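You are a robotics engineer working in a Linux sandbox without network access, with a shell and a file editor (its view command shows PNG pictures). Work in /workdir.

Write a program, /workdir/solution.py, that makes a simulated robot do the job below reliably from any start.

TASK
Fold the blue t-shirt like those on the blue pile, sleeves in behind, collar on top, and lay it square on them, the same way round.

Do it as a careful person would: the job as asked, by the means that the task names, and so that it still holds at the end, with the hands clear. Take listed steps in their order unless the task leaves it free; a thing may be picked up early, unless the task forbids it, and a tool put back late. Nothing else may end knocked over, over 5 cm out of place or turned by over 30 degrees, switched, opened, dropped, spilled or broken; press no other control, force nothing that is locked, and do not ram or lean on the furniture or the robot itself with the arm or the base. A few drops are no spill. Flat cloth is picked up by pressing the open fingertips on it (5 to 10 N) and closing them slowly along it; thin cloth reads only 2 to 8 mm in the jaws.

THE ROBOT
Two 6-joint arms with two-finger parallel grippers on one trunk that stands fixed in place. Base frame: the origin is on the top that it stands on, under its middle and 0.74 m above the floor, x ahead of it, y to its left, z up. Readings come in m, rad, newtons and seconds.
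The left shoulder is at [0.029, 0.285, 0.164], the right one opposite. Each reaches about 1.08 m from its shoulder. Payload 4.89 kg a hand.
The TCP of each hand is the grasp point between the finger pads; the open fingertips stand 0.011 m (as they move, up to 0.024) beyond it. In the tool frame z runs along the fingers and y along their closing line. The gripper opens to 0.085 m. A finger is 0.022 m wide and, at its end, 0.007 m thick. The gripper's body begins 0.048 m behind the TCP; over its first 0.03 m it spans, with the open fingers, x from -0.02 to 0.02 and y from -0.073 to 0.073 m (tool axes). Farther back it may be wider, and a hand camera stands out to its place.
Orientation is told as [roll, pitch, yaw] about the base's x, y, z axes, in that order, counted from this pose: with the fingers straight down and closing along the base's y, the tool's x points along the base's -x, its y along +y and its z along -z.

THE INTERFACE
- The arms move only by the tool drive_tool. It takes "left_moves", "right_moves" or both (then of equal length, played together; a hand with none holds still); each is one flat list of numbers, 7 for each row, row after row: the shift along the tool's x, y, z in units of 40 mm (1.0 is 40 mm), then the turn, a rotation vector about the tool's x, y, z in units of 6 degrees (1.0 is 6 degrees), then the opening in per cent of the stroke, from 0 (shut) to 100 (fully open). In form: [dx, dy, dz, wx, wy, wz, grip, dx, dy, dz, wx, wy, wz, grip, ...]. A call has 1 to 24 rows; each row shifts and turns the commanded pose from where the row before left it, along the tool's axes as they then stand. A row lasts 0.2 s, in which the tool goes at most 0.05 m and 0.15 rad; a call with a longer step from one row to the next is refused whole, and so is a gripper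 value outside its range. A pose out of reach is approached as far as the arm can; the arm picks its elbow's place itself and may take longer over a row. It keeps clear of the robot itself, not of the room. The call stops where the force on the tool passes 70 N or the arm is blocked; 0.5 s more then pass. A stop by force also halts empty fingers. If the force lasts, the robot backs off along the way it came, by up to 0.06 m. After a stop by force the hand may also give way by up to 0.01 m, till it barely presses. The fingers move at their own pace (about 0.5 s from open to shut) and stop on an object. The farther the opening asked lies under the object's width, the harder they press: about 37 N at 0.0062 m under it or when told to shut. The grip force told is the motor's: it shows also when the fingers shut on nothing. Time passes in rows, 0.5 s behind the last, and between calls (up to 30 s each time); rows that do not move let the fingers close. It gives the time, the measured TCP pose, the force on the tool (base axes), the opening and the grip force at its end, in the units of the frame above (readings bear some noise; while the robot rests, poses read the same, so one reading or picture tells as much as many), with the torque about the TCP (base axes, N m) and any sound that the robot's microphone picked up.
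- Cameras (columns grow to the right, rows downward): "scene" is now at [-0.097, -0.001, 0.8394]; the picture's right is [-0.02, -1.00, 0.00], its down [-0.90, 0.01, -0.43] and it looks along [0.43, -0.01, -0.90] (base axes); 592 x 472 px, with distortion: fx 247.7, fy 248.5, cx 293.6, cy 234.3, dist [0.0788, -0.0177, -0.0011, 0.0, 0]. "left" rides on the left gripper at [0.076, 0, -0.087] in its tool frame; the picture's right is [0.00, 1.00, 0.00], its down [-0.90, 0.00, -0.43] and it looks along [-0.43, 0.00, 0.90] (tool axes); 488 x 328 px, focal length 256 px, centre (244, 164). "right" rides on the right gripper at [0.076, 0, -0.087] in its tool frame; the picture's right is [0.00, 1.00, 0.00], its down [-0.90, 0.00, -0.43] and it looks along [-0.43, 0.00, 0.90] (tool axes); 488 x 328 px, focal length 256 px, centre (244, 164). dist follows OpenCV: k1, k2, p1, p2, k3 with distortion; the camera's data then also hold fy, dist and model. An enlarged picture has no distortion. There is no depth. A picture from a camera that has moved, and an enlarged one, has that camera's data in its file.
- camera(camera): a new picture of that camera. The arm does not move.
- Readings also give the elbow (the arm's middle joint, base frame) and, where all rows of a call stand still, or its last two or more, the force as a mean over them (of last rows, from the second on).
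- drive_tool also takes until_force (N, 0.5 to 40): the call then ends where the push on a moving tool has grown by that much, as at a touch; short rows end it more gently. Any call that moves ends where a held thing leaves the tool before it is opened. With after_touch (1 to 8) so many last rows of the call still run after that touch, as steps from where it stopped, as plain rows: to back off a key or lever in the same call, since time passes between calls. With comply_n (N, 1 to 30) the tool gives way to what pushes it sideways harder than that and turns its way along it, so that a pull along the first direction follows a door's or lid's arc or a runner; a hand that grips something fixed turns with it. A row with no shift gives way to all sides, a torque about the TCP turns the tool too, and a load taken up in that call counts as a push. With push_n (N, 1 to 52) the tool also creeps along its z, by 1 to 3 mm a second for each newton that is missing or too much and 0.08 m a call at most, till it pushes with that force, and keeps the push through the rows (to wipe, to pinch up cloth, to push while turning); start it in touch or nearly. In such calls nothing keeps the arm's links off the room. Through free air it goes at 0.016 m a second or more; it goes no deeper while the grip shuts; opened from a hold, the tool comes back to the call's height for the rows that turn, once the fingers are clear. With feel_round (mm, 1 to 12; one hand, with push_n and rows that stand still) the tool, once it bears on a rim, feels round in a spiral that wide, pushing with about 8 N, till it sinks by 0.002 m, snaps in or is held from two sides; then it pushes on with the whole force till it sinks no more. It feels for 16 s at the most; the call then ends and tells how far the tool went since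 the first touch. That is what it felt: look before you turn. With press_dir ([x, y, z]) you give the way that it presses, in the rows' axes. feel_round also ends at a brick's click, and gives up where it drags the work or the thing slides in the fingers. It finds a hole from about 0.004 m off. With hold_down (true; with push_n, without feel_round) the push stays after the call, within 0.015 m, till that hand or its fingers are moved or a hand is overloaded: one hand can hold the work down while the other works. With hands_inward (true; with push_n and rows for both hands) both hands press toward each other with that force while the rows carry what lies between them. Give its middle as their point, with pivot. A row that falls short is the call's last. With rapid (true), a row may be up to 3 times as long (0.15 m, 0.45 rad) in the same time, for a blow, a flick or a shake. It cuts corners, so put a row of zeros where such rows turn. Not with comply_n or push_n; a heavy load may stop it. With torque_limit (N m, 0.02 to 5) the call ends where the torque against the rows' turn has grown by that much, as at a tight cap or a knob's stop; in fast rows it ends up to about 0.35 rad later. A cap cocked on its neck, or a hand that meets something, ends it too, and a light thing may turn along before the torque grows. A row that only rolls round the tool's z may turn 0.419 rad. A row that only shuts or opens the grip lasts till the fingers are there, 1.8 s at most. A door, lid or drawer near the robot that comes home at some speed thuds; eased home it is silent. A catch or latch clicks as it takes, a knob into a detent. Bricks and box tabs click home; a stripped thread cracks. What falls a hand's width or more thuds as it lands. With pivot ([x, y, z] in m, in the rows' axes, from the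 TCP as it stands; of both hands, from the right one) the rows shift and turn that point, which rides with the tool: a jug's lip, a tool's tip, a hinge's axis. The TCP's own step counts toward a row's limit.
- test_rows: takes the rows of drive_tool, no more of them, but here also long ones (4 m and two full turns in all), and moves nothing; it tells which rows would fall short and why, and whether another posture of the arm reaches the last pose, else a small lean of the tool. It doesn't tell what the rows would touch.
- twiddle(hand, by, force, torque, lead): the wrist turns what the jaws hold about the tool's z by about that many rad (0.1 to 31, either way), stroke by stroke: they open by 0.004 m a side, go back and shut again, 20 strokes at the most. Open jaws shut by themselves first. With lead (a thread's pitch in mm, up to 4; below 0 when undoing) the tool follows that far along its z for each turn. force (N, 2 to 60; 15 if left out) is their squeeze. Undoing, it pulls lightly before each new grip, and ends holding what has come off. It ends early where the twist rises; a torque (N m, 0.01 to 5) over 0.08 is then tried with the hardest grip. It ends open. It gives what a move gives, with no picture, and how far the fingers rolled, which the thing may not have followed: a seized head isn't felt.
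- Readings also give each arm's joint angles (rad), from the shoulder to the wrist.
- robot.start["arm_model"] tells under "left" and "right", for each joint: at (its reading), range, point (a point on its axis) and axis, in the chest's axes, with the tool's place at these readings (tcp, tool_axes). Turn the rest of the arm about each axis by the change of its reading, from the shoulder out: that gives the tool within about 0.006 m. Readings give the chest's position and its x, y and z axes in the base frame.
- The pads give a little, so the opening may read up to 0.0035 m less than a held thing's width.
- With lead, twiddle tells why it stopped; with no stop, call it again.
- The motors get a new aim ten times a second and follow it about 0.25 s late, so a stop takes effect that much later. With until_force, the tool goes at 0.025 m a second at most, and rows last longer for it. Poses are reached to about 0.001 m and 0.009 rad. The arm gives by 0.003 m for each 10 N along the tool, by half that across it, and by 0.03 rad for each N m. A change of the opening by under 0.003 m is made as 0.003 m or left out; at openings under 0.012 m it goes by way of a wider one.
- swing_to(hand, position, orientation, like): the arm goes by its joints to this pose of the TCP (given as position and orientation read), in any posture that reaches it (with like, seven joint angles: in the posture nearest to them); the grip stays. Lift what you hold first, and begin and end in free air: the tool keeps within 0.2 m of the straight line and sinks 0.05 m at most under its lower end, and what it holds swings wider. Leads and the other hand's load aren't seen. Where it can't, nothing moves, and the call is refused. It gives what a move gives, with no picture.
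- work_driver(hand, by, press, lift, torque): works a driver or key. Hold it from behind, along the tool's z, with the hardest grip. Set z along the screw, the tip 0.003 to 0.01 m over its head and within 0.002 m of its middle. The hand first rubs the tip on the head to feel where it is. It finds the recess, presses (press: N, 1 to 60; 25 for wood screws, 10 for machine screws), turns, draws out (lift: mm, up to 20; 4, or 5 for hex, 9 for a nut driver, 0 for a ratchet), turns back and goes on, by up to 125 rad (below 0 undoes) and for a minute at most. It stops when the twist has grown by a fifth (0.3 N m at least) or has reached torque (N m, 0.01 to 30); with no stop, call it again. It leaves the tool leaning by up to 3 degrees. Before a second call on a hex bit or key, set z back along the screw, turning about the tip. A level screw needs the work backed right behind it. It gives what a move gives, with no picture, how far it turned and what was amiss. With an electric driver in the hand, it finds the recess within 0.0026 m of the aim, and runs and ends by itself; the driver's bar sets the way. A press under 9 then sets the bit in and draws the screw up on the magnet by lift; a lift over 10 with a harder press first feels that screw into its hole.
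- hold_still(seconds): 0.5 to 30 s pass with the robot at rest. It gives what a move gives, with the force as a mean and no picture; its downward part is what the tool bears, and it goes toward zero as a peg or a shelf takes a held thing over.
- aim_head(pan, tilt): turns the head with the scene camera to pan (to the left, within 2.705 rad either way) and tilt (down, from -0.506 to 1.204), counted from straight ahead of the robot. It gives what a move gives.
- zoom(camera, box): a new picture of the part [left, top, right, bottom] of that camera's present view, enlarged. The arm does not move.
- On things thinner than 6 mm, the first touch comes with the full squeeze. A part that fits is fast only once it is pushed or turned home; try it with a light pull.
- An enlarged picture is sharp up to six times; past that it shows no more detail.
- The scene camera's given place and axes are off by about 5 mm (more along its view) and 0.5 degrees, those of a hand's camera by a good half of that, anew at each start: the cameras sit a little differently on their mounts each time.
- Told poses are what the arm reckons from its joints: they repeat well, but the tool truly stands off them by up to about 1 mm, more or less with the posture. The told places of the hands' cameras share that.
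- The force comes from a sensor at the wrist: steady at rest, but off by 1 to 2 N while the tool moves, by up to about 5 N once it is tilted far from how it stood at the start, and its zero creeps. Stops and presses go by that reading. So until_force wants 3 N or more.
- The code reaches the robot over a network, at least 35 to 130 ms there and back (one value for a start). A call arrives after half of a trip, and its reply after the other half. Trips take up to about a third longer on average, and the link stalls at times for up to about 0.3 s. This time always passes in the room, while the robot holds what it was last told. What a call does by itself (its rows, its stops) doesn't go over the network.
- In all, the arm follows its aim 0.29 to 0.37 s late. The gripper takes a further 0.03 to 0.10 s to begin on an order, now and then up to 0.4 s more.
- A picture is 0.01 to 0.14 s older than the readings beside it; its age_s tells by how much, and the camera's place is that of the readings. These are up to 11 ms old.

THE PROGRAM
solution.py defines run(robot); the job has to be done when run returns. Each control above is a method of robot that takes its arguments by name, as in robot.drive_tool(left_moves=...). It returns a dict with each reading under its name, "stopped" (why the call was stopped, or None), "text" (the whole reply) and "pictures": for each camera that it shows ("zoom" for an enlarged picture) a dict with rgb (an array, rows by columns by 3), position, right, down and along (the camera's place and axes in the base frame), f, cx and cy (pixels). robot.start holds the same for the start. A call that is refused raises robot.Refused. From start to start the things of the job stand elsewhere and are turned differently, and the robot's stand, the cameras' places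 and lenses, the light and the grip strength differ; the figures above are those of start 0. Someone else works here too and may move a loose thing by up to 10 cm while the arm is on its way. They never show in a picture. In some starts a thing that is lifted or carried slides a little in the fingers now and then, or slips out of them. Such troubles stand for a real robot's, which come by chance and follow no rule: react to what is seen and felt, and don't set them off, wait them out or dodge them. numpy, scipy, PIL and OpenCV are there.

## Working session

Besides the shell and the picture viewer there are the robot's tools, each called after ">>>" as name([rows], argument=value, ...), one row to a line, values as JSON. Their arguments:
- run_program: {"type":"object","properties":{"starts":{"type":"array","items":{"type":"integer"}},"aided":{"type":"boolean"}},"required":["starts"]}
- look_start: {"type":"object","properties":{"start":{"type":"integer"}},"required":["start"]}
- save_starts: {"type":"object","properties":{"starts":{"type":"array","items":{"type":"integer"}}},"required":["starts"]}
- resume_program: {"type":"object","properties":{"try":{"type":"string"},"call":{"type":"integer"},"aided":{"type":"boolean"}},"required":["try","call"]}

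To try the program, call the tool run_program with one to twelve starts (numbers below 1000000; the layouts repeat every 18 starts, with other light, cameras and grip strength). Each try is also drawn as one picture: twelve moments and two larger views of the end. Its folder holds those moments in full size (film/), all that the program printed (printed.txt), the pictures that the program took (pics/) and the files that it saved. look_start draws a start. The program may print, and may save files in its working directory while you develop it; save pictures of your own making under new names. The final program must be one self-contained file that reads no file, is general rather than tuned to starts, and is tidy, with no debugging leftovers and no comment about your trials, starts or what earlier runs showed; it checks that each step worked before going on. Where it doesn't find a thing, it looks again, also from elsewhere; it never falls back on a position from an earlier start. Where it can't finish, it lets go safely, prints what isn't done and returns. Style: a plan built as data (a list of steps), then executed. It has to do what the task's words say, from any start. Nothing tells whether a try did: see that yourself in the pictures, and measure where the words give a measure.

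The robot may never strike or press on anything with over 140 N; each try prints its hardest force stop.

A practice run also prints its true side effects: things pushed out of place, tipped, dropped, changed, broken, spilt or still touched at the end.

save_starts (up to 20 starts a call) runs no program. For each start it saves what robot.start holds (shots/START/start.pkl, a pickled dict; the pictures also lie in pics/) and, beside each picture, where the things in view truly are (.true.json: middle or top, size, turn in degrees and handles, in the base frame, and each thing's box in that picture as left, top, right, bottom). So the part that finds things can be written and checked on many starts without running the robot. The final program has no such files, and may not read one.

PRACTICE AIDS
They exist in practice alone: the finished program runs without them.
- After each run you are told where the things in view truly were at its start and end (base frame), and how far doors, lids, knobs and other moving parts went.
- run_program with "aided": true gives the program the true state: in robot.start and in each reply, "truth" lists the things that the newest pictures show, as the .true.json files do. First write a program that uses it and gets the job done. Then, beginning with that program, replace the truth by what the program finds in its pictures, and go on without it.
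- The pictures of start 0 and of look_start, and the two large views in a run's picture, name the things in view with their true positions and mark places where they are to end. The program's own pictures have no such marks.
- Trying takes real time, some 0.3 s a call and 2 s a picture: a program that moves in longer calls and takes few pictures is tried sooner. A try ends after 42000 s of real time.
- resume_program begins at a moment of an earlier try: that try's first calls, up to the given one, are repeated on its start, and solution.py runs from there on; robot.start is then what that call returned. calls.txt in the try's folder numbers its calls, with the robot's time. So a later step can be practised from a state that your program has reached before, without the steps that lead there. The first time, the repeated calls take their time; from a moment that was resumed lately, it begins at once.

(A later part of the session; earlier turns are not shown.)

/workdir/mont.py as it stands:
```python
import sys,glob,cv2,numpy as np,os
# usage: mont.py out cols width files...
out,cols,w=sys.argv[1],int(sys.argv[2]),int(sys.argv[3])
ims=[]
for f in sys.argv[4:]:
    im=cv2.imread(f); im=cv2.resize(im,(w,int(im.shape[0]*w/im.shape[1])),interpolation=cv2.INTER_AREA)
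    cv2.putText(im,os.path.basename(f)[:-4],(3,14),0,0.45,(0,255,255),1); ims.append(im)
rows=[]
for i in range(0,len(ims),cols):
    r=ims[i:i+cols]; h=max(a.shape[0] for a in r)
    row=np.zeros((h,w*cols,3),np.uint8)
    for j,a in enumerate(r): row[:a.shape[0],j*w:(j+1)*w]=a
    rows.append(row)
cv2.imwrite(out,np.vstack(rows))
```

View /workdir/my/m.png

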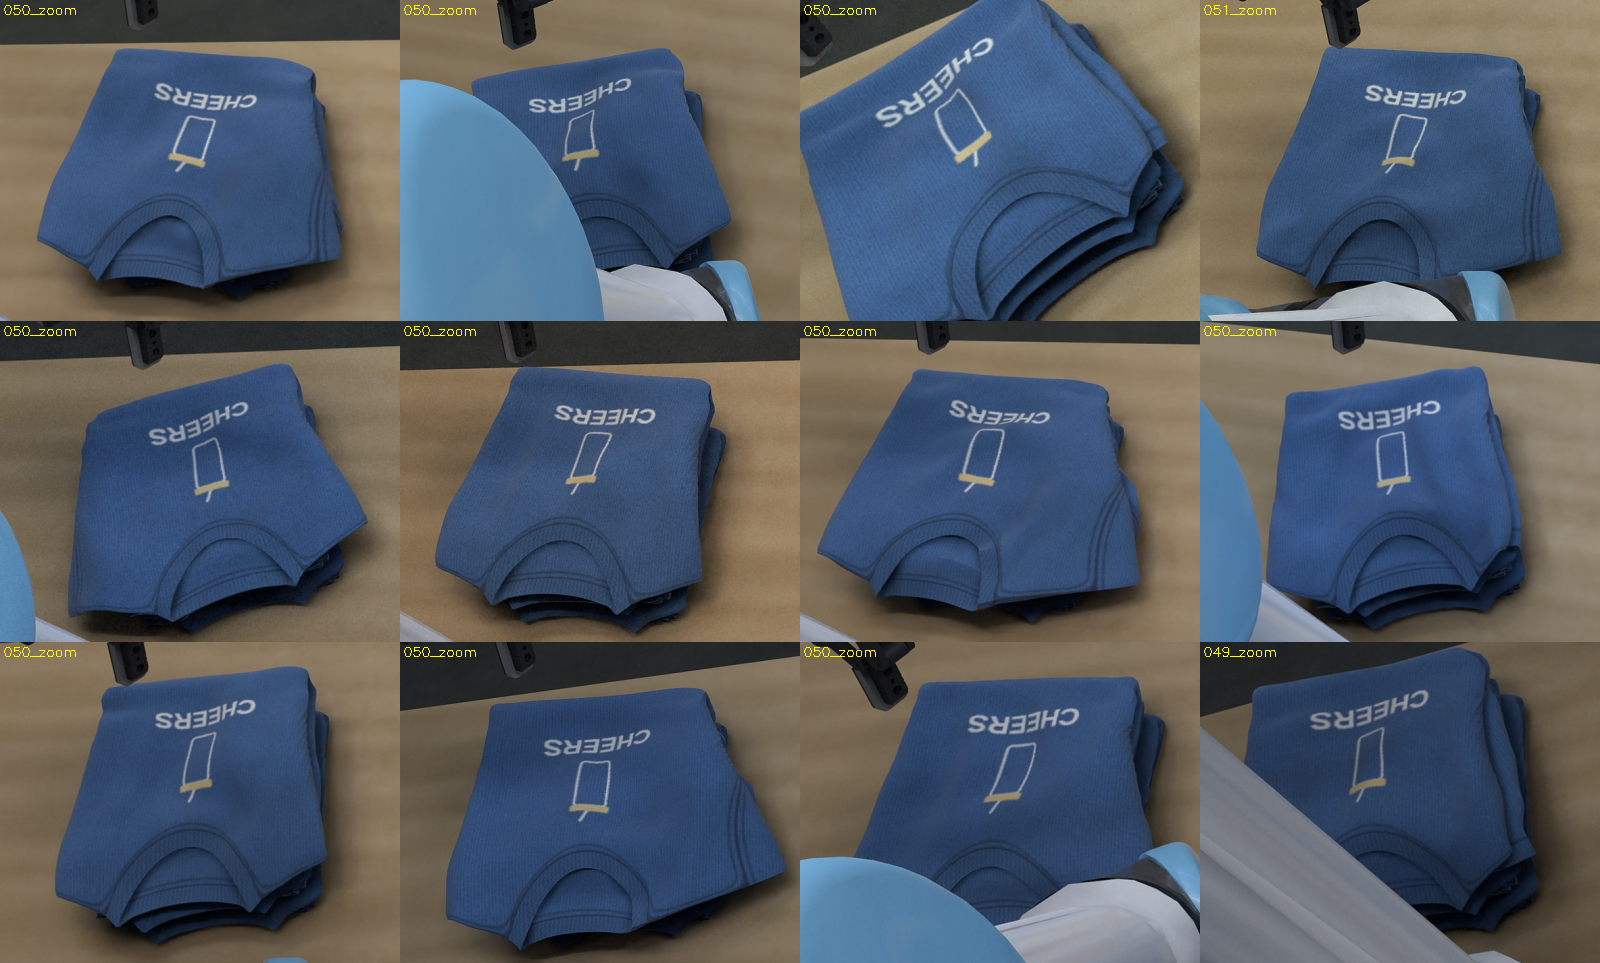

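```bash
cd /workdir; cut -c1-220 runs/006_start5/log.txt; ls runs/006_start5/pics/*.png | xargs -n1 basename | tr '\n' ' '; for i in 0 1 2 3 4 5 6 7 8 9 10 11; do echo $i $(grep -h 'pinch1\|pinch2\|^carry' runs/006_start$i/log.txt | grep -o 'F\[[^]]*\] g[0-9.]*'); done; python3 mont.py my/m.png 4 400 $(for i in 0 5 8; do ls runs/006_start$i/pics/*zoom.png | tail -6 | sed -n '1p;3p;4p;5p'; done)
```

```text
wall 10:22:49 5
   T start [[0.54, -0.172, 0.002], [0.54, 0.161, 0.002], [0.194, 0.247, 0.003], [0.194, -0.257, 0.003]] neck [0.106, -0.005, 0.002] top 0.008 [([0.396, 0.384], 84.0)]
variant -0.25 0.02 70
   T hover [[0.54, -0.172, 0.002], [0.54, 0.161, 0.002], [0.194, 0.247, 0.003], [0.194, -0.257, 0.003]] neck [0.106, -0.005, 0.002] top 0.008 [([0.396, 0.384], 84.0)]
pinch1 lean 0.0 t=11.6 (213) | [0.129, 0.091, 0.0] F[0, 1, 7] g3.2 | [0.525, 0.091, 0.0] F[0, -2, 8] g3.7
hang t=15.9 (557) | [0.57, 0.202, 0.374] F[0, -1, 0] g2.8 | [0.571, -0.201, 0.375] F[0, 1, 0] g3.7
   T hang [[0.572, -0.22, 0.126], [0.584, -0.214, 0.319], [0.584, 0.133, 0.232], [0.57, 0.119, 0.033]] neck [0.58, 0.216, 0.28] top 0.386 [([0.396, 0.384], 84.0)]
   T turn [[0.424, -0.219, 0.002], [0.338, -0.214, 0.129], [0.348, 0.134, 0.045], [0.516, 0.12, 0.004]] neck [0.328, 0.216, 0.094] top 0.195 [([0.396, 0.384], 84.0)]
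laid t=22.1 (958) | [0.535, 0.2, 0.016] F[0, 0, -1] g2.8 | [0.534, -0.201, 0.015] F[-2, 1, 0] g3.7
   T strip [[0.426, -0.217, 0.002], [0.485, -0.213, 0.001], [0.421, 0.126, 0.005], [0.519, 0.121, 0.001]] neck [0.442, 0.214, 0.002] top 0.022 [([0.396, 0.384], 84.0)]
   T hover2 [[0.426, -0.217, 0.002], [0.485, -0.213, 0.001], [0.421, 0.126, 0.005], [0.519, 0.121, 0.001]] neck [0.442, 0.214, 0.002] top 0.022 [([0.396, 0.384], 84.0)]
pinch2 t=43.9 (1558) | [0.525, -0.004, 0.003] F[-1, -1, 8] g8.5 | [0.378, -0.007, 0.003] F[1, -2, 7] g6.4
carry t=47.8 (1870) | [0.471, 0.247, 0.3] F[0, -1, 0] g7.6 | [0.376, 0.13, 0.298] F[0, 2, 0] g5.3
   T carry [[0.403, 0.154, 0.103], [0.475, 0.23, 0.112], [0.41, 0.19, 0.155], [0.448, 0.203, 0.145]] neck [0.406, 0.209, 0.098] top 0.319 [([0.396, 0.384], 84.0)]
over t=51.2 (2026) | [0.293, 0.47, 0.281] F[0, -2, -1] g7.1 | [0.279, 0.319, 0.281] F[-1, 2, -1] g5.3
   T over [[0.286, 0.355, 0.085], [0.301, 0.455, 0.091], [0.273, 0.389, 0.137], [0.294, 0.418, 0.125]] neck [0.258, 0.403, 0.082] top 0.297 [([0.396, 0.384], 84.0)]
laid t=55.8 (2214) | [0.503, 0.449, 0.057] F[0, -1, 0] g7.6 | [0.487, 0.297, 0.058] F[-1, 3, 0] g5.3
   T laid [[0.308, 0.35, 0.048], [0.334, 0.455, 0.055], [0.35, 0.377, 0.054], [0.351, 0.403, 0.049]] neck [0.297, 0.397, 0.043] top 0.073 [([0.396, 0.384], 84.0)]
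   T end [[0.308, 0.35, 0.048], [0.333, 0.455, 0.054], [0.35, 0.377, 0.054], [0.35, 0.403, 0.049]] neck [0.296, 0.397, 0.043] top 0.074 [([0.396, 0.384], 84.0)]
end t=60.3 (2267) | [0.416, 0.405, 0.221] F[0, 0, 0] g85.1 | [0.42, 0.051, 0.131] F[0, 0, 0] g85.1
000_left.png 000_right.png 000_scene.png 001_zoom.png 004_left.png 005_right.png 006_zoom.png 011_zoom.png 014_left.png 015_right.png 016_zoom.png 020_left.png 021_right.png 022_zoom.png 024_left.png 027_left.png 028_right.png 029_zoom.png 034_left.png 035_right.png 036_zoom.png 039_left.png 040_right.png 041_zoom.png 043_left.png 044_right.png 045_zoom.png 048_left.png 049_right.png 050_zoom.png 0 F[-2, 0, 11] g4.4 F[0, -1, 7] g4.7 F[0, 1, 8] g6.0 F[-2, 0, 8] g2.1 F[0, 0, 1] g5.7 F[1, 1, -1] g2.1
1 F[1, 1, 5] g3.1 F[-1, -1, 6] g3.7 F[0, -2, 7] g6.5 F[1, 0, 8] g6.8 F[0, -3, 0] g5.9 F[1, 2, -1] g3.7
2 F[1, 0, 4] g5.1 F[-1, 0, 6] g3.9 F[0, 0, 8] g8.7 F[0, 0, 9] g7.2 F[-1, 0, 0] g7.5 F[2, 1, 0] g6.3
3 F[0, 0, 8] g3.6 F[-1, 0, 7] g3.6 F[1, -1, 7] g7.5 F[-2, 0, 10] g2.3 F[-1, 0, -1] g6.5 F[1, 0, 0] g2.1
4 F[0, 0, 5] g4.6 F[0, -2, 6] g4.9 F[0, 0, 8] g7.6 F[-1, -1, 10] g7.6 F[-1, -2, -1] g3.4 F[1, 0, -1] g6.5
5 F[0, 1, 7] g3.2 F[0, -2, 8] g3.7 F[-1, -1, 8] g8.5 F[1, -2, 7] g6.4 F[0, -1, 0] g7.6 F[0, 2, 0] g5.3
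6 F[-2, 4, 20] g3.2 F[-1, -1, 7] g3.6 F[0, -2, 8] g7.2 F[2, 1, 8] g2.0 F[-1, 0, -1] g6.0 F[1, -1, 1] g2.0
7 F[1, 0, 3] g4.1 F[0, 0, 7] g4.4 F[1, -2, 7] g7.8 F[2, 0, 7] g7.8 F[0, -1, -1] g4.1 F[0, 1, -1] g6.7
8 F[1, 0, 7] g7.3 F[-3, 1, 7] g6.5 F[1, 1, 9] g8.0 F[0, 0, 8] g6.5 F[0, -2, -2] g6.7 F[1, 2, -1] g5.3
9 F[2, -1, 6] g6.0 F[-2, -1, 7] g6.0 F[1, 0, 7] g7.5 F[-1, -2, 8] g6.3 F[0, -1, -1] g4.8 F[0, 0, 0] g2.1
10 F[1, 3, 13] g3.2 F[0, 0, 7] g5.2 F[1, 0, 7] g8.0 F[1, 0, 7] g7.6 F[-1, -2, -1] g7.2 F[1, 1, 2] g6.4
11 F[1, 0, 3] g2.8 F[-2, -2, 7] g3.5 F[0, -2, 9] g7.7 F[1, 0, 7] g5.3 F[0, -1, -1] g6.6 F[0, 1, 1] g5.3
```

View /workdir/my/m.png

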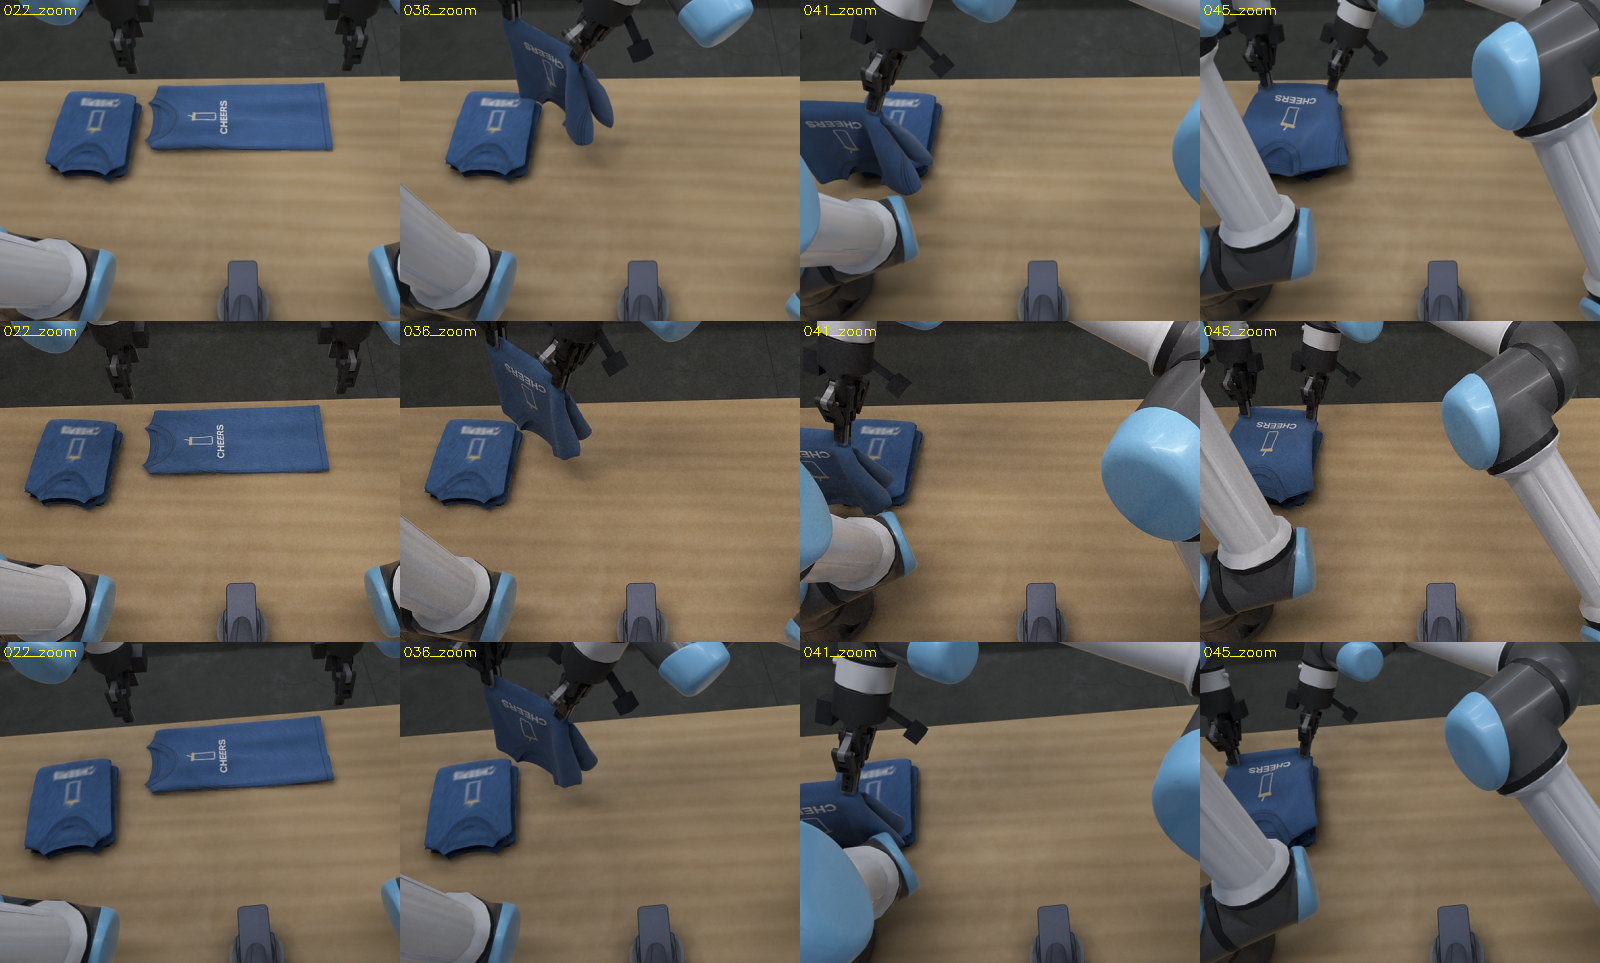

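```bash
cd /workdir && ls && cat head.py && cat lib1.py
```

```text
chk.py
e1.py
e2.py
e3.py
e4.py
e5.py
head.py
k2.py
k3.py
kin.py
lib0.py
lib1.py
mk.sh
mont.py
my
pics
runs
shots
solution.py
start0
tv.py
import builtins
def print(*a):
    with open('log.txt','a') as f: builtins.print(*a,file=f)
import time
import cv2
import numpy as np
from scipy.spatial.transform import Rotation as Rot
T0=time.time()
HANDS=('left','right'); Q=np.pi/2
DOWN=np.diag([-1.,1.,-1.]); UP=np.array([0,0,1.]); TIP=0.024
X,Y,Z,YAW,ROLL,LEAN,GRIP=range(7)
def axes_of(pose): return Rot.from_euler('ZXY',pose[...,3:6]).as_matrix()@DOWN
def unit(a): return np.array([np.cos(a),np.sin(a)])
def bar(c,z,angle,half,tilt=0.,lean=(0.,0.),grip=0.):
    n=unit(angle); c=np.array(c[:2],float)
    return {'left':np.r_[c+half*n,z,angle-np.pi,-tilt,lean[0],grip],'right':np.r_[c-half*n,z,angle,tilt,lean[1],grip]}
def edit(b,dz=0.,grip=None,back=0.,out=0.):
    o={}
    for h,p in b.items():
        p=p.copy(); p[2]+=dz; p[:3]-=back*axes_of(p)[:,2]; p[:2]-=out*unit(p[3])
        if grip is not None: p[6]=grip
        o[h]=p
    return o
def between(start,ways,step=0.045,turn=0.135):
    rows=[]; cur=start
    for w in ways:
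        n=1
        for h in w:
            d=w[h]-cur[h]; ang=np.hypot(abs(d[3])+0.6*abs(d[5]) if abs(cur[h][4])+abs(w[h][4])>0.05 else np.hypot(d[3],d[5]),d[4])
            ang=max(ang,np.linalg.norm(d[3:6]))
            n=max(n,int(np.ceil((np.linalg.norm(d[:3])+TIP*np.linalg.norm(d[4:6]))/step-1e-6)),int(np.ceil(ang/turn-1e-6)))
        rows+=[{h:cur[h]+(w[h]-cur[h])*(i+1)/n for h in w} for i in range(n)]; cur=w
    return rows
class Body:
    WALL=-0.23
    def __init__(s,start):
        m=start['arm_model']['left']; p=np.array(m['point']); u=-np.array(m['axis'][1]); n=np.linalg.norm
        s.base={h:np.array(start['arm_model'][h]['point'][0])+start['chest position'] for h in HANDS}
        flat=lambda v:n(v-u*(v@u))
        s.out=n(p[1]-p[0]); s.upper=flat(p[3]-p[1]); s.fore=flat(p[4]-p[3]); s.side=(p[5]-p[0])@u
        z=np.array(m['tool_axes'][2]); d=np.array(m['tcp'])-p[5]; s.tool=d@z; s.link=n(d-s.tool*z)
        s.mast=np.vstack([np.linspace([0,0,0],[0,0,0.35],13),np.linspace([0,0,0.35],[-0.12,0,0.85],16)])
    def balls(s,h,poses):
        """centres (N,M,3), radii (M), reach margin (N)"""
        poses=np.atleast_2d(poses); R=axes_of(poses); x,y,z=R[...,0],R[...,1],R[...,2]; sg=1 if h=='left' else -1
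        tcp=poses[:,:3]-TIP*z; w=tcp-s.tool*z; b=s.base[h]+0*w; d=w-b; r=np.hypot(d[:,0],d[:,1])
        th=np.arctan2(d[:,1],d[:,0])+sg*np.arcsin(np.minimum(1,s.side/r))
        f=np.stack([np.cos(th),np.sin(th),0*th],1); u=sg*np.cross(f,UP)
        v=sg*np.cross(u,z); v/=np.linalg.norm(v,axis=1)[:,None]
        w2=w-s.link*v; w1=w2-s.side*u; a,c=((w1-b)*f).sum(1),(w1-b)[:,2]; L=np.hypot(a,c)
        up=np.arctan2(c,a)+np.arccos(np.clip((s.upper**2+L*L-s.fore**2)/(2*s.upper*L),-1,1))
        e=b+s.upper*(np.cos(up)[:,None]*f+np.sin(up)[:,None]*UP)
        links=[(b*[1,1,0.3],b,2,0.07),(b,b+(s.out+0.02)*u,4,0.062),(b+s.out*u,e+s.out*u,10,0.053),(e+(s.out+0.02)*u,e,4,0.062),(e,w1,9,0.044),
               (w1-0.02*u,w2,4,0.042),(w2-0.02*v,w,3,0.042),(w-0.025*z,tcp-0.12*z,5,0.041),(tcp-0.07*z-0.04*y,tcp-0.07*z+0.04*y,3,0.026),
               (tcp-0.04*z,tcp+0.01*z,3,0.013),(tcp-0.12*z+0.04*x,tcp-0.095*z+0.08*x,2,0.02)]
        C=np.concatenate([np.linspace(p,q,n,axis=1) for p,q,n,_ in links],1)
        return C,np.concatenate([[rad]*n for _,_,n,rad in links]),np.minimum(np.minimum(s.upper+s.fore+0.015-L,L-0.125),np.minimum(r-s.side,a+0.04))
    @staticmethod
    def gap(A,ra,B,rb):
        d2=(A*A).sum(-1)[...,:,None]+(B*B).sum(-1)[...,None,:]-2*A@np.swapaxes(B,-1,-2)
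        return (np.sqrt(np.maximum(d2,0))-ra[:,None]-rb).min((-1,-2))
    def parts(s,h,poses,other):
        C,r,reach=s.balls(h,poses); O,ro,_=s.balls(HANDS[h=='left'],other)
        return np.array([reach,(C[...,0]-r).min(1)-s.WALL,s.gap(C,r,s.mast,np.array([0.025])),s.gap(C[:,:16],r[:16],C[:,33:],r[33:]),s.gap(C,r,O,ro)])
    def room(s,rows):
        P={h:np.array([r[h] for r in rows]) for h in HANDS}
        return min(s.parts(h,P[h],P[HANDS[h=='left']]).min() for h in HANDS)
    def why(s,rows):
        P={h:np.array([r[h] for r in rows]) for h in HANDS}; A=np.array([s.parts(h,P[h],P[HANDS[h=='left']]) for h in HANDS])
        i=np.unravel_index(A.argmin(),A.shape); return '%.3f %s %s %d/%d'%(A.min(),HANDS[i[0]][0],('reach','wall','mast','self','arm')[i[1]],i[2],len(rows))
    def ease(s,way,tilt=True,margin=0.035):
        if s.room([way])>=margin: return way
        g=np.linspace(-0.5,0.5,11); G=np.stack(np.meshgrid(g if tilt else [0.],g),-1).reshape(-1,2); G=G[np.hypot(*G.T)<0.61]
        best=dict(way)
        for h in ('right','left','right','left'):
            P=np.tile(way[h],(len(G),1)); P[:,4:6]+=G
            short=np.maximum(0,margin-s.parts(h,P,best[HANDS[h=='left']])).sum(0)
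            best[h]=P[np.argmin(G[:,0]**2+1.5*G[:,1]**2+25*short)]
        return best
class Bot:
    def __init__(s,robot):
        s.r=robot; s.last=robot.start; s.at={h:np.zeros(7) for h in HANDS}
        s.body=Body(robot.start if 'arm_model' in robot.start else {**robot.start,'arm_model':ARM})
        for h in HANDS:
            g=100*s.last[h+'_finger_gap']/0.0853; s.at[h][6]=min(100.,g) if g>20 else 0.
            j=s.last[h+'_joint angles']; s.at[h][3]=(j[6]-j[0])*(1 if h=='left' else -1)
        s.sync()
    def measured(s,h):
        R=Rot.from_euler('xyz',s.last[h+'_orientation']).as_matrix()@DOWN
        F=R.T@np.array(s.last[h+'_ft_force'])
        return np.array(s.last[h+'_position'])-R@(F*[1.5e-4,1.5e-4,3e-4]),R
    def sync(s):
        for h in HANDS:
            p,R=s.measured(h); e=Rot.from_matrix(R@DOWN).as_euler('ZXY')
            e[0]+=2*np.pi*np.round((s.at[h][3]-e[0])/(2*np.pi)); s.at[h]=np.r_[p+TIP*R[:,2],e,s.at[h][6]]
    def encode(s,rows):
        args={}
        for h in rows[0]:
            p,R=s.measured(h); out=[]
            for row in rows:
                A=axes_of(row[h]); q=row[h][:3]-TIP*A[:,2]
                out+=[*(R.T@(q-p)/0.04),*(Rot.from_matrix(R.T@A).as_rotvec()/np.radians(6)),np.clip(row[h][6],0,100)]; p,R=q,A
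            args[h+'_moves']=[float(v) for v in out]
        return args
    def play(s,rows,**kw):
        for i in range(0,len(rows),24):
            part=rows[i:i+24]
            s.last=s.r.drive_tool(**s.encode(part),**kw)
            s.at.update({h:p.copy() for h,p in part[-1].items()}); s.sync()
            extra=[k for k in s.last if not k.startswith(('left_','right_','chest','head','left joints','right joints')) and k not in('stopped','text','t','truth','pictures')]
            if extra: print('  EXTRA',[(k,s.last[k]) for k in extra])
            if s.last['stopped']: print('  STOPPED',s.last['stopped']); return False
        return True
    def move(s,*ways,step=0.045,**kw): return s.play(between(s.at,ways,step),**kw)
    def show(s,tag=''):
        L=s.last
        print(tag,'t=%.1f (%d)'%(L['t'],time.time()-T0),*['| %s F%s g%.1f'%(np.round(s.at[h][:3],3).tolist(),np.round(L[h+'_ft_force']).astype(int).tolist(),1000*L[h+'_finger_gap']) for h in HANDS])
    def pinch(s,force=7,n=5,wait=3):
        a=dict(s.at); g=a['left'][6]
        return s.play([a]*wait+[edit(a,grip=g*(1-(i+1)/n)) for i in range(n)],push_n=force)
def project(pic,P):
    P=np.atleast_2d(P)-pic['position']
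    x=P@pic['right']/(P@pic['along']); y=P@pic['down']/(P@pic['along'])
    if pic.get('dist') is not None:
        k1,k2,p1,p2,k3=pic['dist']; r2=x*x+y*y; k=1+k1*r2+k2*r2*r2+k3*r2**3
        x,y=x*k+2*p1*x*y+p2*(r2+2*x*x), y*k+p1*(r2+2*y*y)+2*p2*x*y
    return np.stack([pic['f']*x+pic['cx'],pic.get('fy',pic['f'])*y+pic['cy']],1)
def snap(b,c=(0.33,0.1,0.02),half=0.47):
    if not hasattr(b,'scene'): b.scene=b.r.start.get('pictures',{}).get('scene') or b.r.camera(camera='scene')['pictures']['scene']
    pic=b.scene; u,v=project(pic,c)[0]; s=pic['f']*half/np.linalg.norm(np.array(c)-pic['position'])
    return b.r.zoom(camera='scene',box=[max(0,int(u-s)),max(0,int(v-s*.8)),min(591,int(u+s)),min(471,int(v+s*.8))])
def shirt_truth(res): return [t for t in res['truth'] if t['name']=='blue t-shirt'][0]
def pile_truth(res,old=None):
    t=[t for t in res['truth'] if 'yaw' in t and t['centre'][2]>0.02]
    return (np.array(t[0]['centre'][:2]),np.radians(t[0]['yaw']-90)) if t else old
def shirt_frame(res):
    T=shirt_truth(res); c=np.array(T['own_corners'])[:,:2]; o=np.array(T['neck'][:2]); e=(c[0]+c[1])/2-o
    return o,np.arctan2(e[1],e[0])
def tr(res,tag=''):
    try:
        T=shirt_truth(res); print('   T',tag,T['own_corners'],'neck',T['neck'],'top',T['top_z'],[(t['centre'][:2],t['yaw']) for t in res['truth'] if 'yaw' in t and t['centre'][2]>0.02])
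    except Exception as e: print('   no truth',tag)
    return res
STARTS={0.5336:0,0.5131:1,0.5485:2,0.5379:3,0.538:4,0.5132:5,0.5134:6,0.6301:7,0.6506:8,0.6764:9,0.5073:10,0.6342:11,0.5812:12,0.5298:13,0.5056:14,0.5384:16,0.5841:17}
def variant(robot):
    p=robot.start['left_position']
    return 15 if p[0]==0.5379 and p[2]>0.3 else STARTS.get(p[0],-1)
```

```bash
cd /workdir && cat e4.py && cat mk.sh && cat tv.py && cat mont.py && cat kin.py && ls runs
```

```text
def op1(E,o,a,side=1,s0=0.022):
    ex,ey=unit(a),unit(a+Q); s1=0.418
    c=o+ex*(s0+s1)/2+side*0.097*ey; H=(s1-s0)/2; ang=a+(np.pi if side>0 else 0)
    P=E.ease(bar(c,0.006,ang,H,0,(0,0),36),tilt=False,margin=0.03)
    L=[P[h][LEAN] for h in HANDS]
    for h in HANDS: P[h][Z]+=0.011*abs(np.sin(P[h][LEAN]))
    hover=E.ease(bar(c+[0.03,-0.3*c[1]],0.15,ang,H-0.03,0,L,36))
    H2=H+0.003
    def B(x,y,z,f,tilt=0): return E.ease(bar((x,y),z,ang+(Q-ang)*f,H2,tilt,L))
    lift=[B(c[0]+0.03,c[1]*0.85,0.066,0),B(0.41,c[1]*0.4,0.176,0.16),B(0.46,0,0.276,0.4),B(0.50,0,0.346,0.65),B(0.57,0,0.376,1)]
    lay=[B(0.55,0,0.346,1),B(0.42,0,0.246,1),B(0.32,0,0.186,1)]
    back=[B(0.39,0,0.176,1,0.15),B(0.45,0,0.106,1,0.35),B(0.515,0,0.036,1,0.5),B(0.535,0,0.016,1,0.5)]
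    return hover,P,lift,lay,back
def op2(E,o,a,pc,pa,lean,inset,opening):
    ex=unit(a); c=o+0.22*ex; ang=a+Q; H=0.095-inset; L=(0,lean)
    P=bar(c,0.016,ang,H,0,L,opening); end=pa+Q; f=unit(pa)
    def B(p,z,k,tilt=0): return E.ease(bar(p,z,ang+(end-ang)*k,H+0.001,tilt,L))
    lift=[B(c,0.236,0),B((c+pc)/2,0.30,0.6,0.3),B(pc-0.07*f-0.05*unit(pa+Q),0.30,1,0.6),B(pc-0.11*f,0.28,1,0.6)]
    lay=[B(pc+d*f,z,1,0.6) for d,z in ((-0.10,0.25),(-0.05,0.202),(0.005,0.151),(0.08,0.078),(0.10,0.058))]
    return edit(P,dz=0.12),P,lift,lay
def looks(b,tag,**k):
    b.r.camera(camera='left'); b.r.camera(camera='right'); return tr(snap(b,**k),tag)
def pileview(E,pc,right): return E.ease({'left':np.r_[pc[0]+0.02,pc[1]+0.02,0.22,-0.5,0,0.4,100],'right':right})
def run(robot):
    b=Bot(robot); E=b.body; v=variant(robot); print('wall',time.strftime('%X'),v)
    pile=pile_truth(tr(snap(b),'start'))
    o,a=shirt_frame(robot.start)
    lean2=-0.25 if v%2 else -0.4; inset=0.02 if v%4<2 else 0.03; opening=(40,55,70)[v%3]
    print('variant',lean2,inset,opening)
    hover,P,lift,lay,back=op1(E,o,a)
    b.move(hover); o,a=shirt_frame(looks(b,'hover'))
    hover,P,lift,lay,back=op1(E,o,a)
    b.move(edit(P,dz=0.03),P); b.pinch(); b.show('pinch1 lean %.1f'%P['left'][LEAN])
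    b.move(*lift); b.show('hang')
    pile=pile_truth(tr(snap(b),'hang'),pile)
    b.move(*lay,step=0.035); looks(b,'turn')
    b.move(*back,step=0.03); b.show('laid')
    op=edit(back[-1],grip=30)
    b.move(op,op,edit(op,back=0.015),edit(op,back=0.03),edit(op,back=0.07),VIEW); res=looks(b,'strip')
    o,a=shirt_frame(res); pc,pa=pile=pile_truth(res,pile)
    b.move(pileview(E,pc,VIEW['right'])); pc,pa=pile=pile_truth(robot.camera(camera='left'),pile)
    hover,P,lift,lay=op2(E,o,a,pc,pa,lean2,inset,opening)
    b.move(hover); res=looks(b,'hover2')
    b.move(edit(P,dz=0.03),P); b.pinch(8,6,4); b.show('pinch2')
    b.move(*lift[:2]); b.show('carry'); pc,pa=pile=pile_truth(looks(b,'carry'),pile)
    hover,P,lift,lay=op2(E,o,a,pc,pa,lean2,inset,opening)
    b.move(*lift[2:]); b.show('over'); looks(b,'over')
    b.move(*lay,step=0.028); b.show('laid'); looks(b,'laid')
    op=edit(lay[-1],grip=35)
    b.move(op,op,edit(op,back=0.015),edit(op,back=0.03),edit(op,back=0.07,dz=0.02),pileview(E,pc,np.r_[0.42,0.05,0.13,Q,0,-0.5,100]))
    looks(b,'end',c=(*pc,0.05),half=0.2); b.show('end')
VIEW=edit(bar((0.45,0),0.22,Q,0.2),grip=100)
#!/bin/bash
cat head.py lib1.py "$1" > solution.py
import sys
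from kin import *
def grid(im,x0,y0,res,step=0.05):
    im=im.copy()
    for x in np.arange(-0.2,0.8,step):
        r=int(round((x0-x)/res))
        if 0<=r<im.shape[0]: im[r,::4]=(0,255,255); cv2.putText(im,'%.2f'%x,(2,r-2),0,0.35,(0,255,255))
    for y in np.arange(-0.6,0.8,step):
        c=int(round((y0-y)/res))
        if 0<=c<im.shape[1]: im[::4,c]=(0,255,255); cv2.putText(im,'%.2f'%y,(c-12,10),0,0.35,(0,255,255))
    return im
if __name__=='__main__':
    x0,x1,y0,y1,res,z=map(float,sys.argv[1].split(',')); cols=int(sys.argv[2])
    ims=[grid(topview(loadpic(f),x0,x1,y0,y1,res,z),x0,y0,res) for f in sys.argv[3:]]
    while len(ims)%cols: ims.append(0*ims[0])
    cv2.imwrite('my/m.png',np.vstack([np.hstack(ims[i:i+cols]) for i in range(0,len(ims),cols)]))
import sys,glob,cv2,numpy as np,os
# usage: mont.py out cols width files...
out,cols,w=sys.argv[1],int(sys.argv[2]),int(sys.argv[3])
ims=[]
for f in sys.argv[4:]:
    im=cv2.imread(f); im=cv2.resize(im,(w,int(im.shape[0]*w/im.shape[1])),interpolation=cv2.INTER_AREA)
    cv2.putText(im,os.path.basename(f)[:-4],(3,14),0,0.45,(0,255,255),1); ims.append(im)
rows=[]
for i in range(0,len(ims),cols):
    r=ims[i:i+cols]; h=max(a.shape[0] for a in r)
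    row=np.zeros((h,w*cols,3),np.uint8)
    for j,a in enumerate(r): row[:a.shape[0],j*w:(j+1)*w]=a
    rows.append(row)
cv2.imwrite(out,np.vstack(rows))
import pickle, numpy as np
from lib0 import *
D=pickle.load(open('/workdir/shots/0/start.pkl','rb'))
def fk(h,q):
    m=D['arm_model'][h]; R=np.eye(3); t=np.array([0,0,0.164]); pts=[]; ax=[]
    for i in range(7):
        a=np.array(m['axis'][i]); p=np.array(m['point'][i])
        pts.append(R@p+t); ax.append(R@a)
        if i==2: continue
        Q=Rot.from_rotvec(a/np.linalg.norm(a)*(q[i]-m['at'][i])).as_matrix()
        t=t+R@(p-Q@p); R=R@Q
    return R@np.array(m['tcp'])+t, R@np.array(m['tool_axes']).T, np.array(pts), np.array(ax)
def ik(h,p,R,q=None):
    m=D['arm_model'][h]
    q=np.array(m['at'] if q is None else q,float)
    for it in range(200):
        P,Q,pts,ax=fk(h,q)
        e=np.r_[p-P,0.3*Rot.from_matrix(R@Q.T).as_rotvec()]
        if np.linalg.norm(e)<2e-4: break
        J=np.vstack([np.cross(ax,P-pts).T,0.3*ax.T])
        d=J.T@np.linalg.solve(J@J.T+1e-4*np.eye(6),e)
        q+=d*min(1,0.25/np.abs(d).max())
        q=np.clip(q,*np.array(m['range']).T)
    return q,np.linalg.norm(e),pts
def topview(pic,x0=0.8,x1=-0.4,y0=0.9,y1=-0.7,res=0.002,z=0):
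    X,Y=np.meshgrid(np.arange(x0,x1,-res),np.arange(y0,y1,-res),indexing='ij')
    uv=project(pic,np.stack([X,Y,0*X+z],-1).reshape(-1,3)).reshape(*X.shape,2).astype(np.float32)
    return cv2.remap(np.ascontiguousarray(pic['rgb'][:,:,::-1]),uv,None,cv2.INTER_LINEAR)
def loadpic(f):
    import json
    p=json.load(open(f[:-4]+'.json')); p={k:(np.array(v) if isinstance(v,list) else v) for k,v in p.items()}
    p['rgb']=cv2.imread(f)[:,:,::-1]; return p
def caps(h,q):
    P,R,pts,ax=fk(h,q); u=(pts[1]-pts[0]); u/=np.linalg.norm(u); z=R[:,2]; x=R[:,0]; y=R[:,1]
    e=pts[3]+u*0.131; w3=pts[6]-0.1*z
    return [('base',pts[0]*[1,1,0],pts[0],0.07),('sh',pts[0],pts[1]+0.02*u,0.062),('up',pts[1],e,0.055),('el',e+0.02*u,pts[3],0.062),
            ('fore',pts[3],pts[4],0.045),('w1',pts[4]-0.02*u,pts[5],0.042),('w2',pts[5]-0.2*(w3-pts[5]),w3,0.042),('w3',w3-0.025*z,P-0.11*z,0.042),
            ('grip',P-0.07*z-0.04*y,P-0.07*z+0.04*y,0.028),('fing',P-0.05*z,P+0.01*z,0.014),('cam',P-0.13*z,P-0.095*z+0.08*x,0.02)]
def segd(a,b,c,d):
    t=np.linspace(0,1,14)[:,None]; A=a+(b-a)*t; v=d-c; s=np.clip((A-c)@v/(v@v),0,1)[:,None]
    return np.linalg.norm(A-c-s*v,axis=1).min()
MAST=[(np.array([0,0,0.]),np.array([0,0,0.36]),0.035),(np.array([0,0,0.33]),np.array([-0.12,0,0.85]),0.035)]
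def clear(poses,qs=None):
    """poses {hand:(p,R)} -> min clearance, what"""
    C={};out=[];Q={}
    for h,(p,R) in poses.items():
        q,e,_=ik(h,np.array(p,float),R,None if qs is None else qs[h]); Q[h]=q
        if e>1e-3: out.append((-e-0.1,h+' reach'))
        C[h]=caps(h,q)
        for n,a,b,r in C[h]:
            out.append((min(a[0],b[0])-r+0.23,h+' '+n+' wall'))
            if n not in('base','fing'): out.append((min(a[2],b[2])-r+(0.02 if n in('grip','cam') else 0),h+' '+n+' table'))
            for c,d,s in MAST: out.append((segd(a,b,c,d)-r-s,h+' '+n+' mast'))
        for n,a,b,r in C[h][:3]:
            for m,c,d,s in C[h][5:]: out.append((segd(a,b,c,d)-r-s,h+' self '+n+' '+m))
    if len(C)==2:
        for n,a,b,r in C['left']:
            for m,c,d,s in C['right']: out.append((segd(a,b,c,d)-r-s,'L'+n+' R'+m))
    return sorted(out),Q
def cs(**poses):
    o,Q=clear(poses); return '%.3f %s; %.3f %s'%(*o[0],*o[1])
002_start0
003_start5
004_start5
004_start6
005_start5
006_start0
006_start1
006_start10
006_start11
006_start2
006_start3
006_start4
006_start5
006_start6
006_start7
006_start8
006_start9
```

```bash
cd /workdir && ls runs/006_start5/pics && cat runs/006_start5/log.txt && cat runs/006_start5/calls.txt | cut -c1-150 && python tv.py 0.56,0.18,0.6,0.22,0.0008,0.055 4 $(for i in 0 1 2 3 4 5 6 7 8 9 10 11; do ls runs/006_start$i/pics/*left.png | tail -1; done)
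```

```text
000_left.json
000_left.png
000_right.json
000_right.png
000_scene.json
000_scene.png
001_zoom.json
001_zoom.png
004_left.json
004_left.png
005_right.json
005_right.png
006_zoom.json
006_zoom.png
011_zoom.json
011_zoom.png
014_left.json
014_left.png
015_right.json
015_right.png
016_zoom.json
016_zoom.png
020_left.json
020_left.png
021_right.json
021_right.png
022_zoom.json
022_zoom.png
024_left.json
024_left.png
027_left.json
027_left.png
028_right.json
028_right.png
029_zoom.json
029_zoom.png
034_left.json
034_left.png
035_right.json
035_right.png
036_zoom.json
036_zoom.png
039_left.json
039_left.png
040_right.json
040_right.png
041_zoom.json
041_zoom.png
043_left.json
043_left.png
044_right.json
044_right.png
045_zoom.json
045_zoom.png
048_left.json
048_left.png
049_right.json
049_right.png
050_zoom.json
050_zoom.png
wall 10:22:49 5
   T start [[0.54, -0.172, 0.002], [0.54, 0.161, 0.002], [0.194, 0.247, 0.003], [0.194, -0.257, 0.003]] neck [0.106, -0.005, 0.002] top 0.008 [([0.396, 0.384], 84.0)]
variant -0.25 0.02 70
   T hover [[0.54, -0.172, 0.002], [0.54, 0.161, 0.002], [0.194, 0.247, 0.003], [0.194, -0.257, 0.003]] neck [0.106, -0.005, 0.002] top 0.008 [([0.396, 0.384], 84.0)]
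pinch1 lean 0.0 t=11.6 (213) | [0.129, 0.091, 0.0] F[0, 1, 7] g3.2 | [0.525, 0.091, 0.0] F[0, -2, 8] g3.7
hang t=15.9 (557) | [0.57, 0.202, 0.374] F[0, -1, 0] g2.8 | [0.571, -0.201, 0.375] F[0, 1, 0] g3.7
   T hang [[0.572, -0.22, 0.126], [0.584, -0.214, 0.319], [0.584, 0.133, 0.232], [0.57, 0.119, 0.033]] neck [0.58, 0.216, 0.28] top 0.386 [([0.396, 0.384], 84.0)]
   T turn [[0.424, -0.219, 0.002], [0.338, -0.214, 0.129], [0.348, 0.134, 0.045], [0.516, 0.12, 0.004]] neck [0.328, 0.216, 0.094] top 0.195 [([0.396, 0.384], 84.0)]
laid t=22.1 (958) | [0.535, 0.2, 0.016] F[0, 0, -1] g2.8 | [0.534, -0.201, 0.015] F[-2, 1, 0] g3.7
   T strip [[0.426, -0.217, 0.002], [0.485, -0.213, 0.001], [0.421, 0.126, 0.005], [0.519, 0.121, 0.001]] neck [0.442, 0.214, 0.002] top 0.022 [([0.396, 0.384], 84.0)]
   T hover2 [[0.426, -0.217, 0.002], [0.485, -0.213, 0.001], [0.421, 0.126, 0.005], [0.519, 0.121, 0.001]] neck [0.442, 0.214, 0.002] top 0.022 [([0.396, 0.384], 84.0)]
pinch2 t=43.9 (1558) | [0.525, -0.004, 0.003] F[-1, -1, 8] g8.5 | [0.378, -0.007, 0.003] F[1, -2, 7] g6.4
carry t=47.8 (1870) | [0.471, 0.247, 0.3] F[0, -1, 0] g7.6 | [0.376, 0.13, 0.298] F[0, 2, 0] g5.3
   T carry [[0.403, 0.154, 0.103], [0.475, 0.23, 0.112], [0.41, 0.19, 0.155], [0.448, 0.203, 0.145]] neck [0.406, 0.209, 0.098] top 0.319 [([0.396, 0.384], 84.0)]
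over t=51.2 (2026) | [0.293, 0.47, 0.281] F[0, -2, -1] g7.1 | [0.279, 0.319, 0.281] F[-1, 2, -1] g5.3
   T over [[0.286, 0.355, 0.085], [0.301, 0.455, 0.091], [0.273, 0.389, 0.137], [0.294, 0.418, 0.125]] neck [0.258, 0.403, 0.082] top 0.297 [([0.396, 0.384], 84.0)]
laid t=55.8 (2214) | [0.503, 0.449, 0.057] F[0, -1, 0] g7.6 | [0.487, 0.297, 0.058] F[-1, 3, 0] g5.3
   T laid [[0.308, 0.35, 0.048], [0.334, 0.455, 0.055], [0.35, 0.377, 0.054], [0.351, 0.403, 0.049]] neck [0.297, 0.397, 0.043] top 0.073 [([0.396, 0.384], 84.0)]
   T end [[0.308, 0.35, 0.048], [0.333, 0.455, 0.054], [0.35, 0.377, 0.054], [0.35, 0.403, 0.049]] neck [0.296, 0.397, 0.043] top 0.074 [([0.396, 0.384], 84.0)]
end t=60.3 (2267) | [0.416, 0.405, 0.221] F[0, 0, 0] g85.1 | [0.42, 0.051, 0.131] F[0, 0, 0] g85.1
1 0.1 s zoom
2 6.3 s drive_tool
3 6.4 s camera
4 6.4 s camera
5 6.5 s zoom
6 8.1 s drive_tool
7 11.6 s drive_tool
8 15.9 s drive_tool
9 15.9 s zoom
10 18.9 s drive_tool
11 18.9 s camera
12 19.0 s camera
13 19.0 s zoom
14 22.1 s drive_tool
15 24.9 s drive_tool
16 25.0 s camera
17 25.0 s camera
18 25.1 s zoom
19 27.6 s drive_tool
20 27.6 s camera
21 33.0 s drive_tool
22 33.1 s camera
23 33.1 s camera
24 33.2 s zoom
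25 34.7 s drive_tool
26 43.9 s drive_tool
27 47.8 s drive_tool
28 47.9 s camera
29 47.9 s camera
30 48.0 s zoom
31 51.2 s drive_tool
32 51.3 s camera
33 51.3 s camera
34 51.4 s zoom
35 55.8 s drive_tool
36 55.9 s camera
37 55.9 s camera
38 56.0 s zoom
39 60.3 s drive_tool
40 60.4 s camera
41 60.4 s camera
42 60.5 s zoom
```

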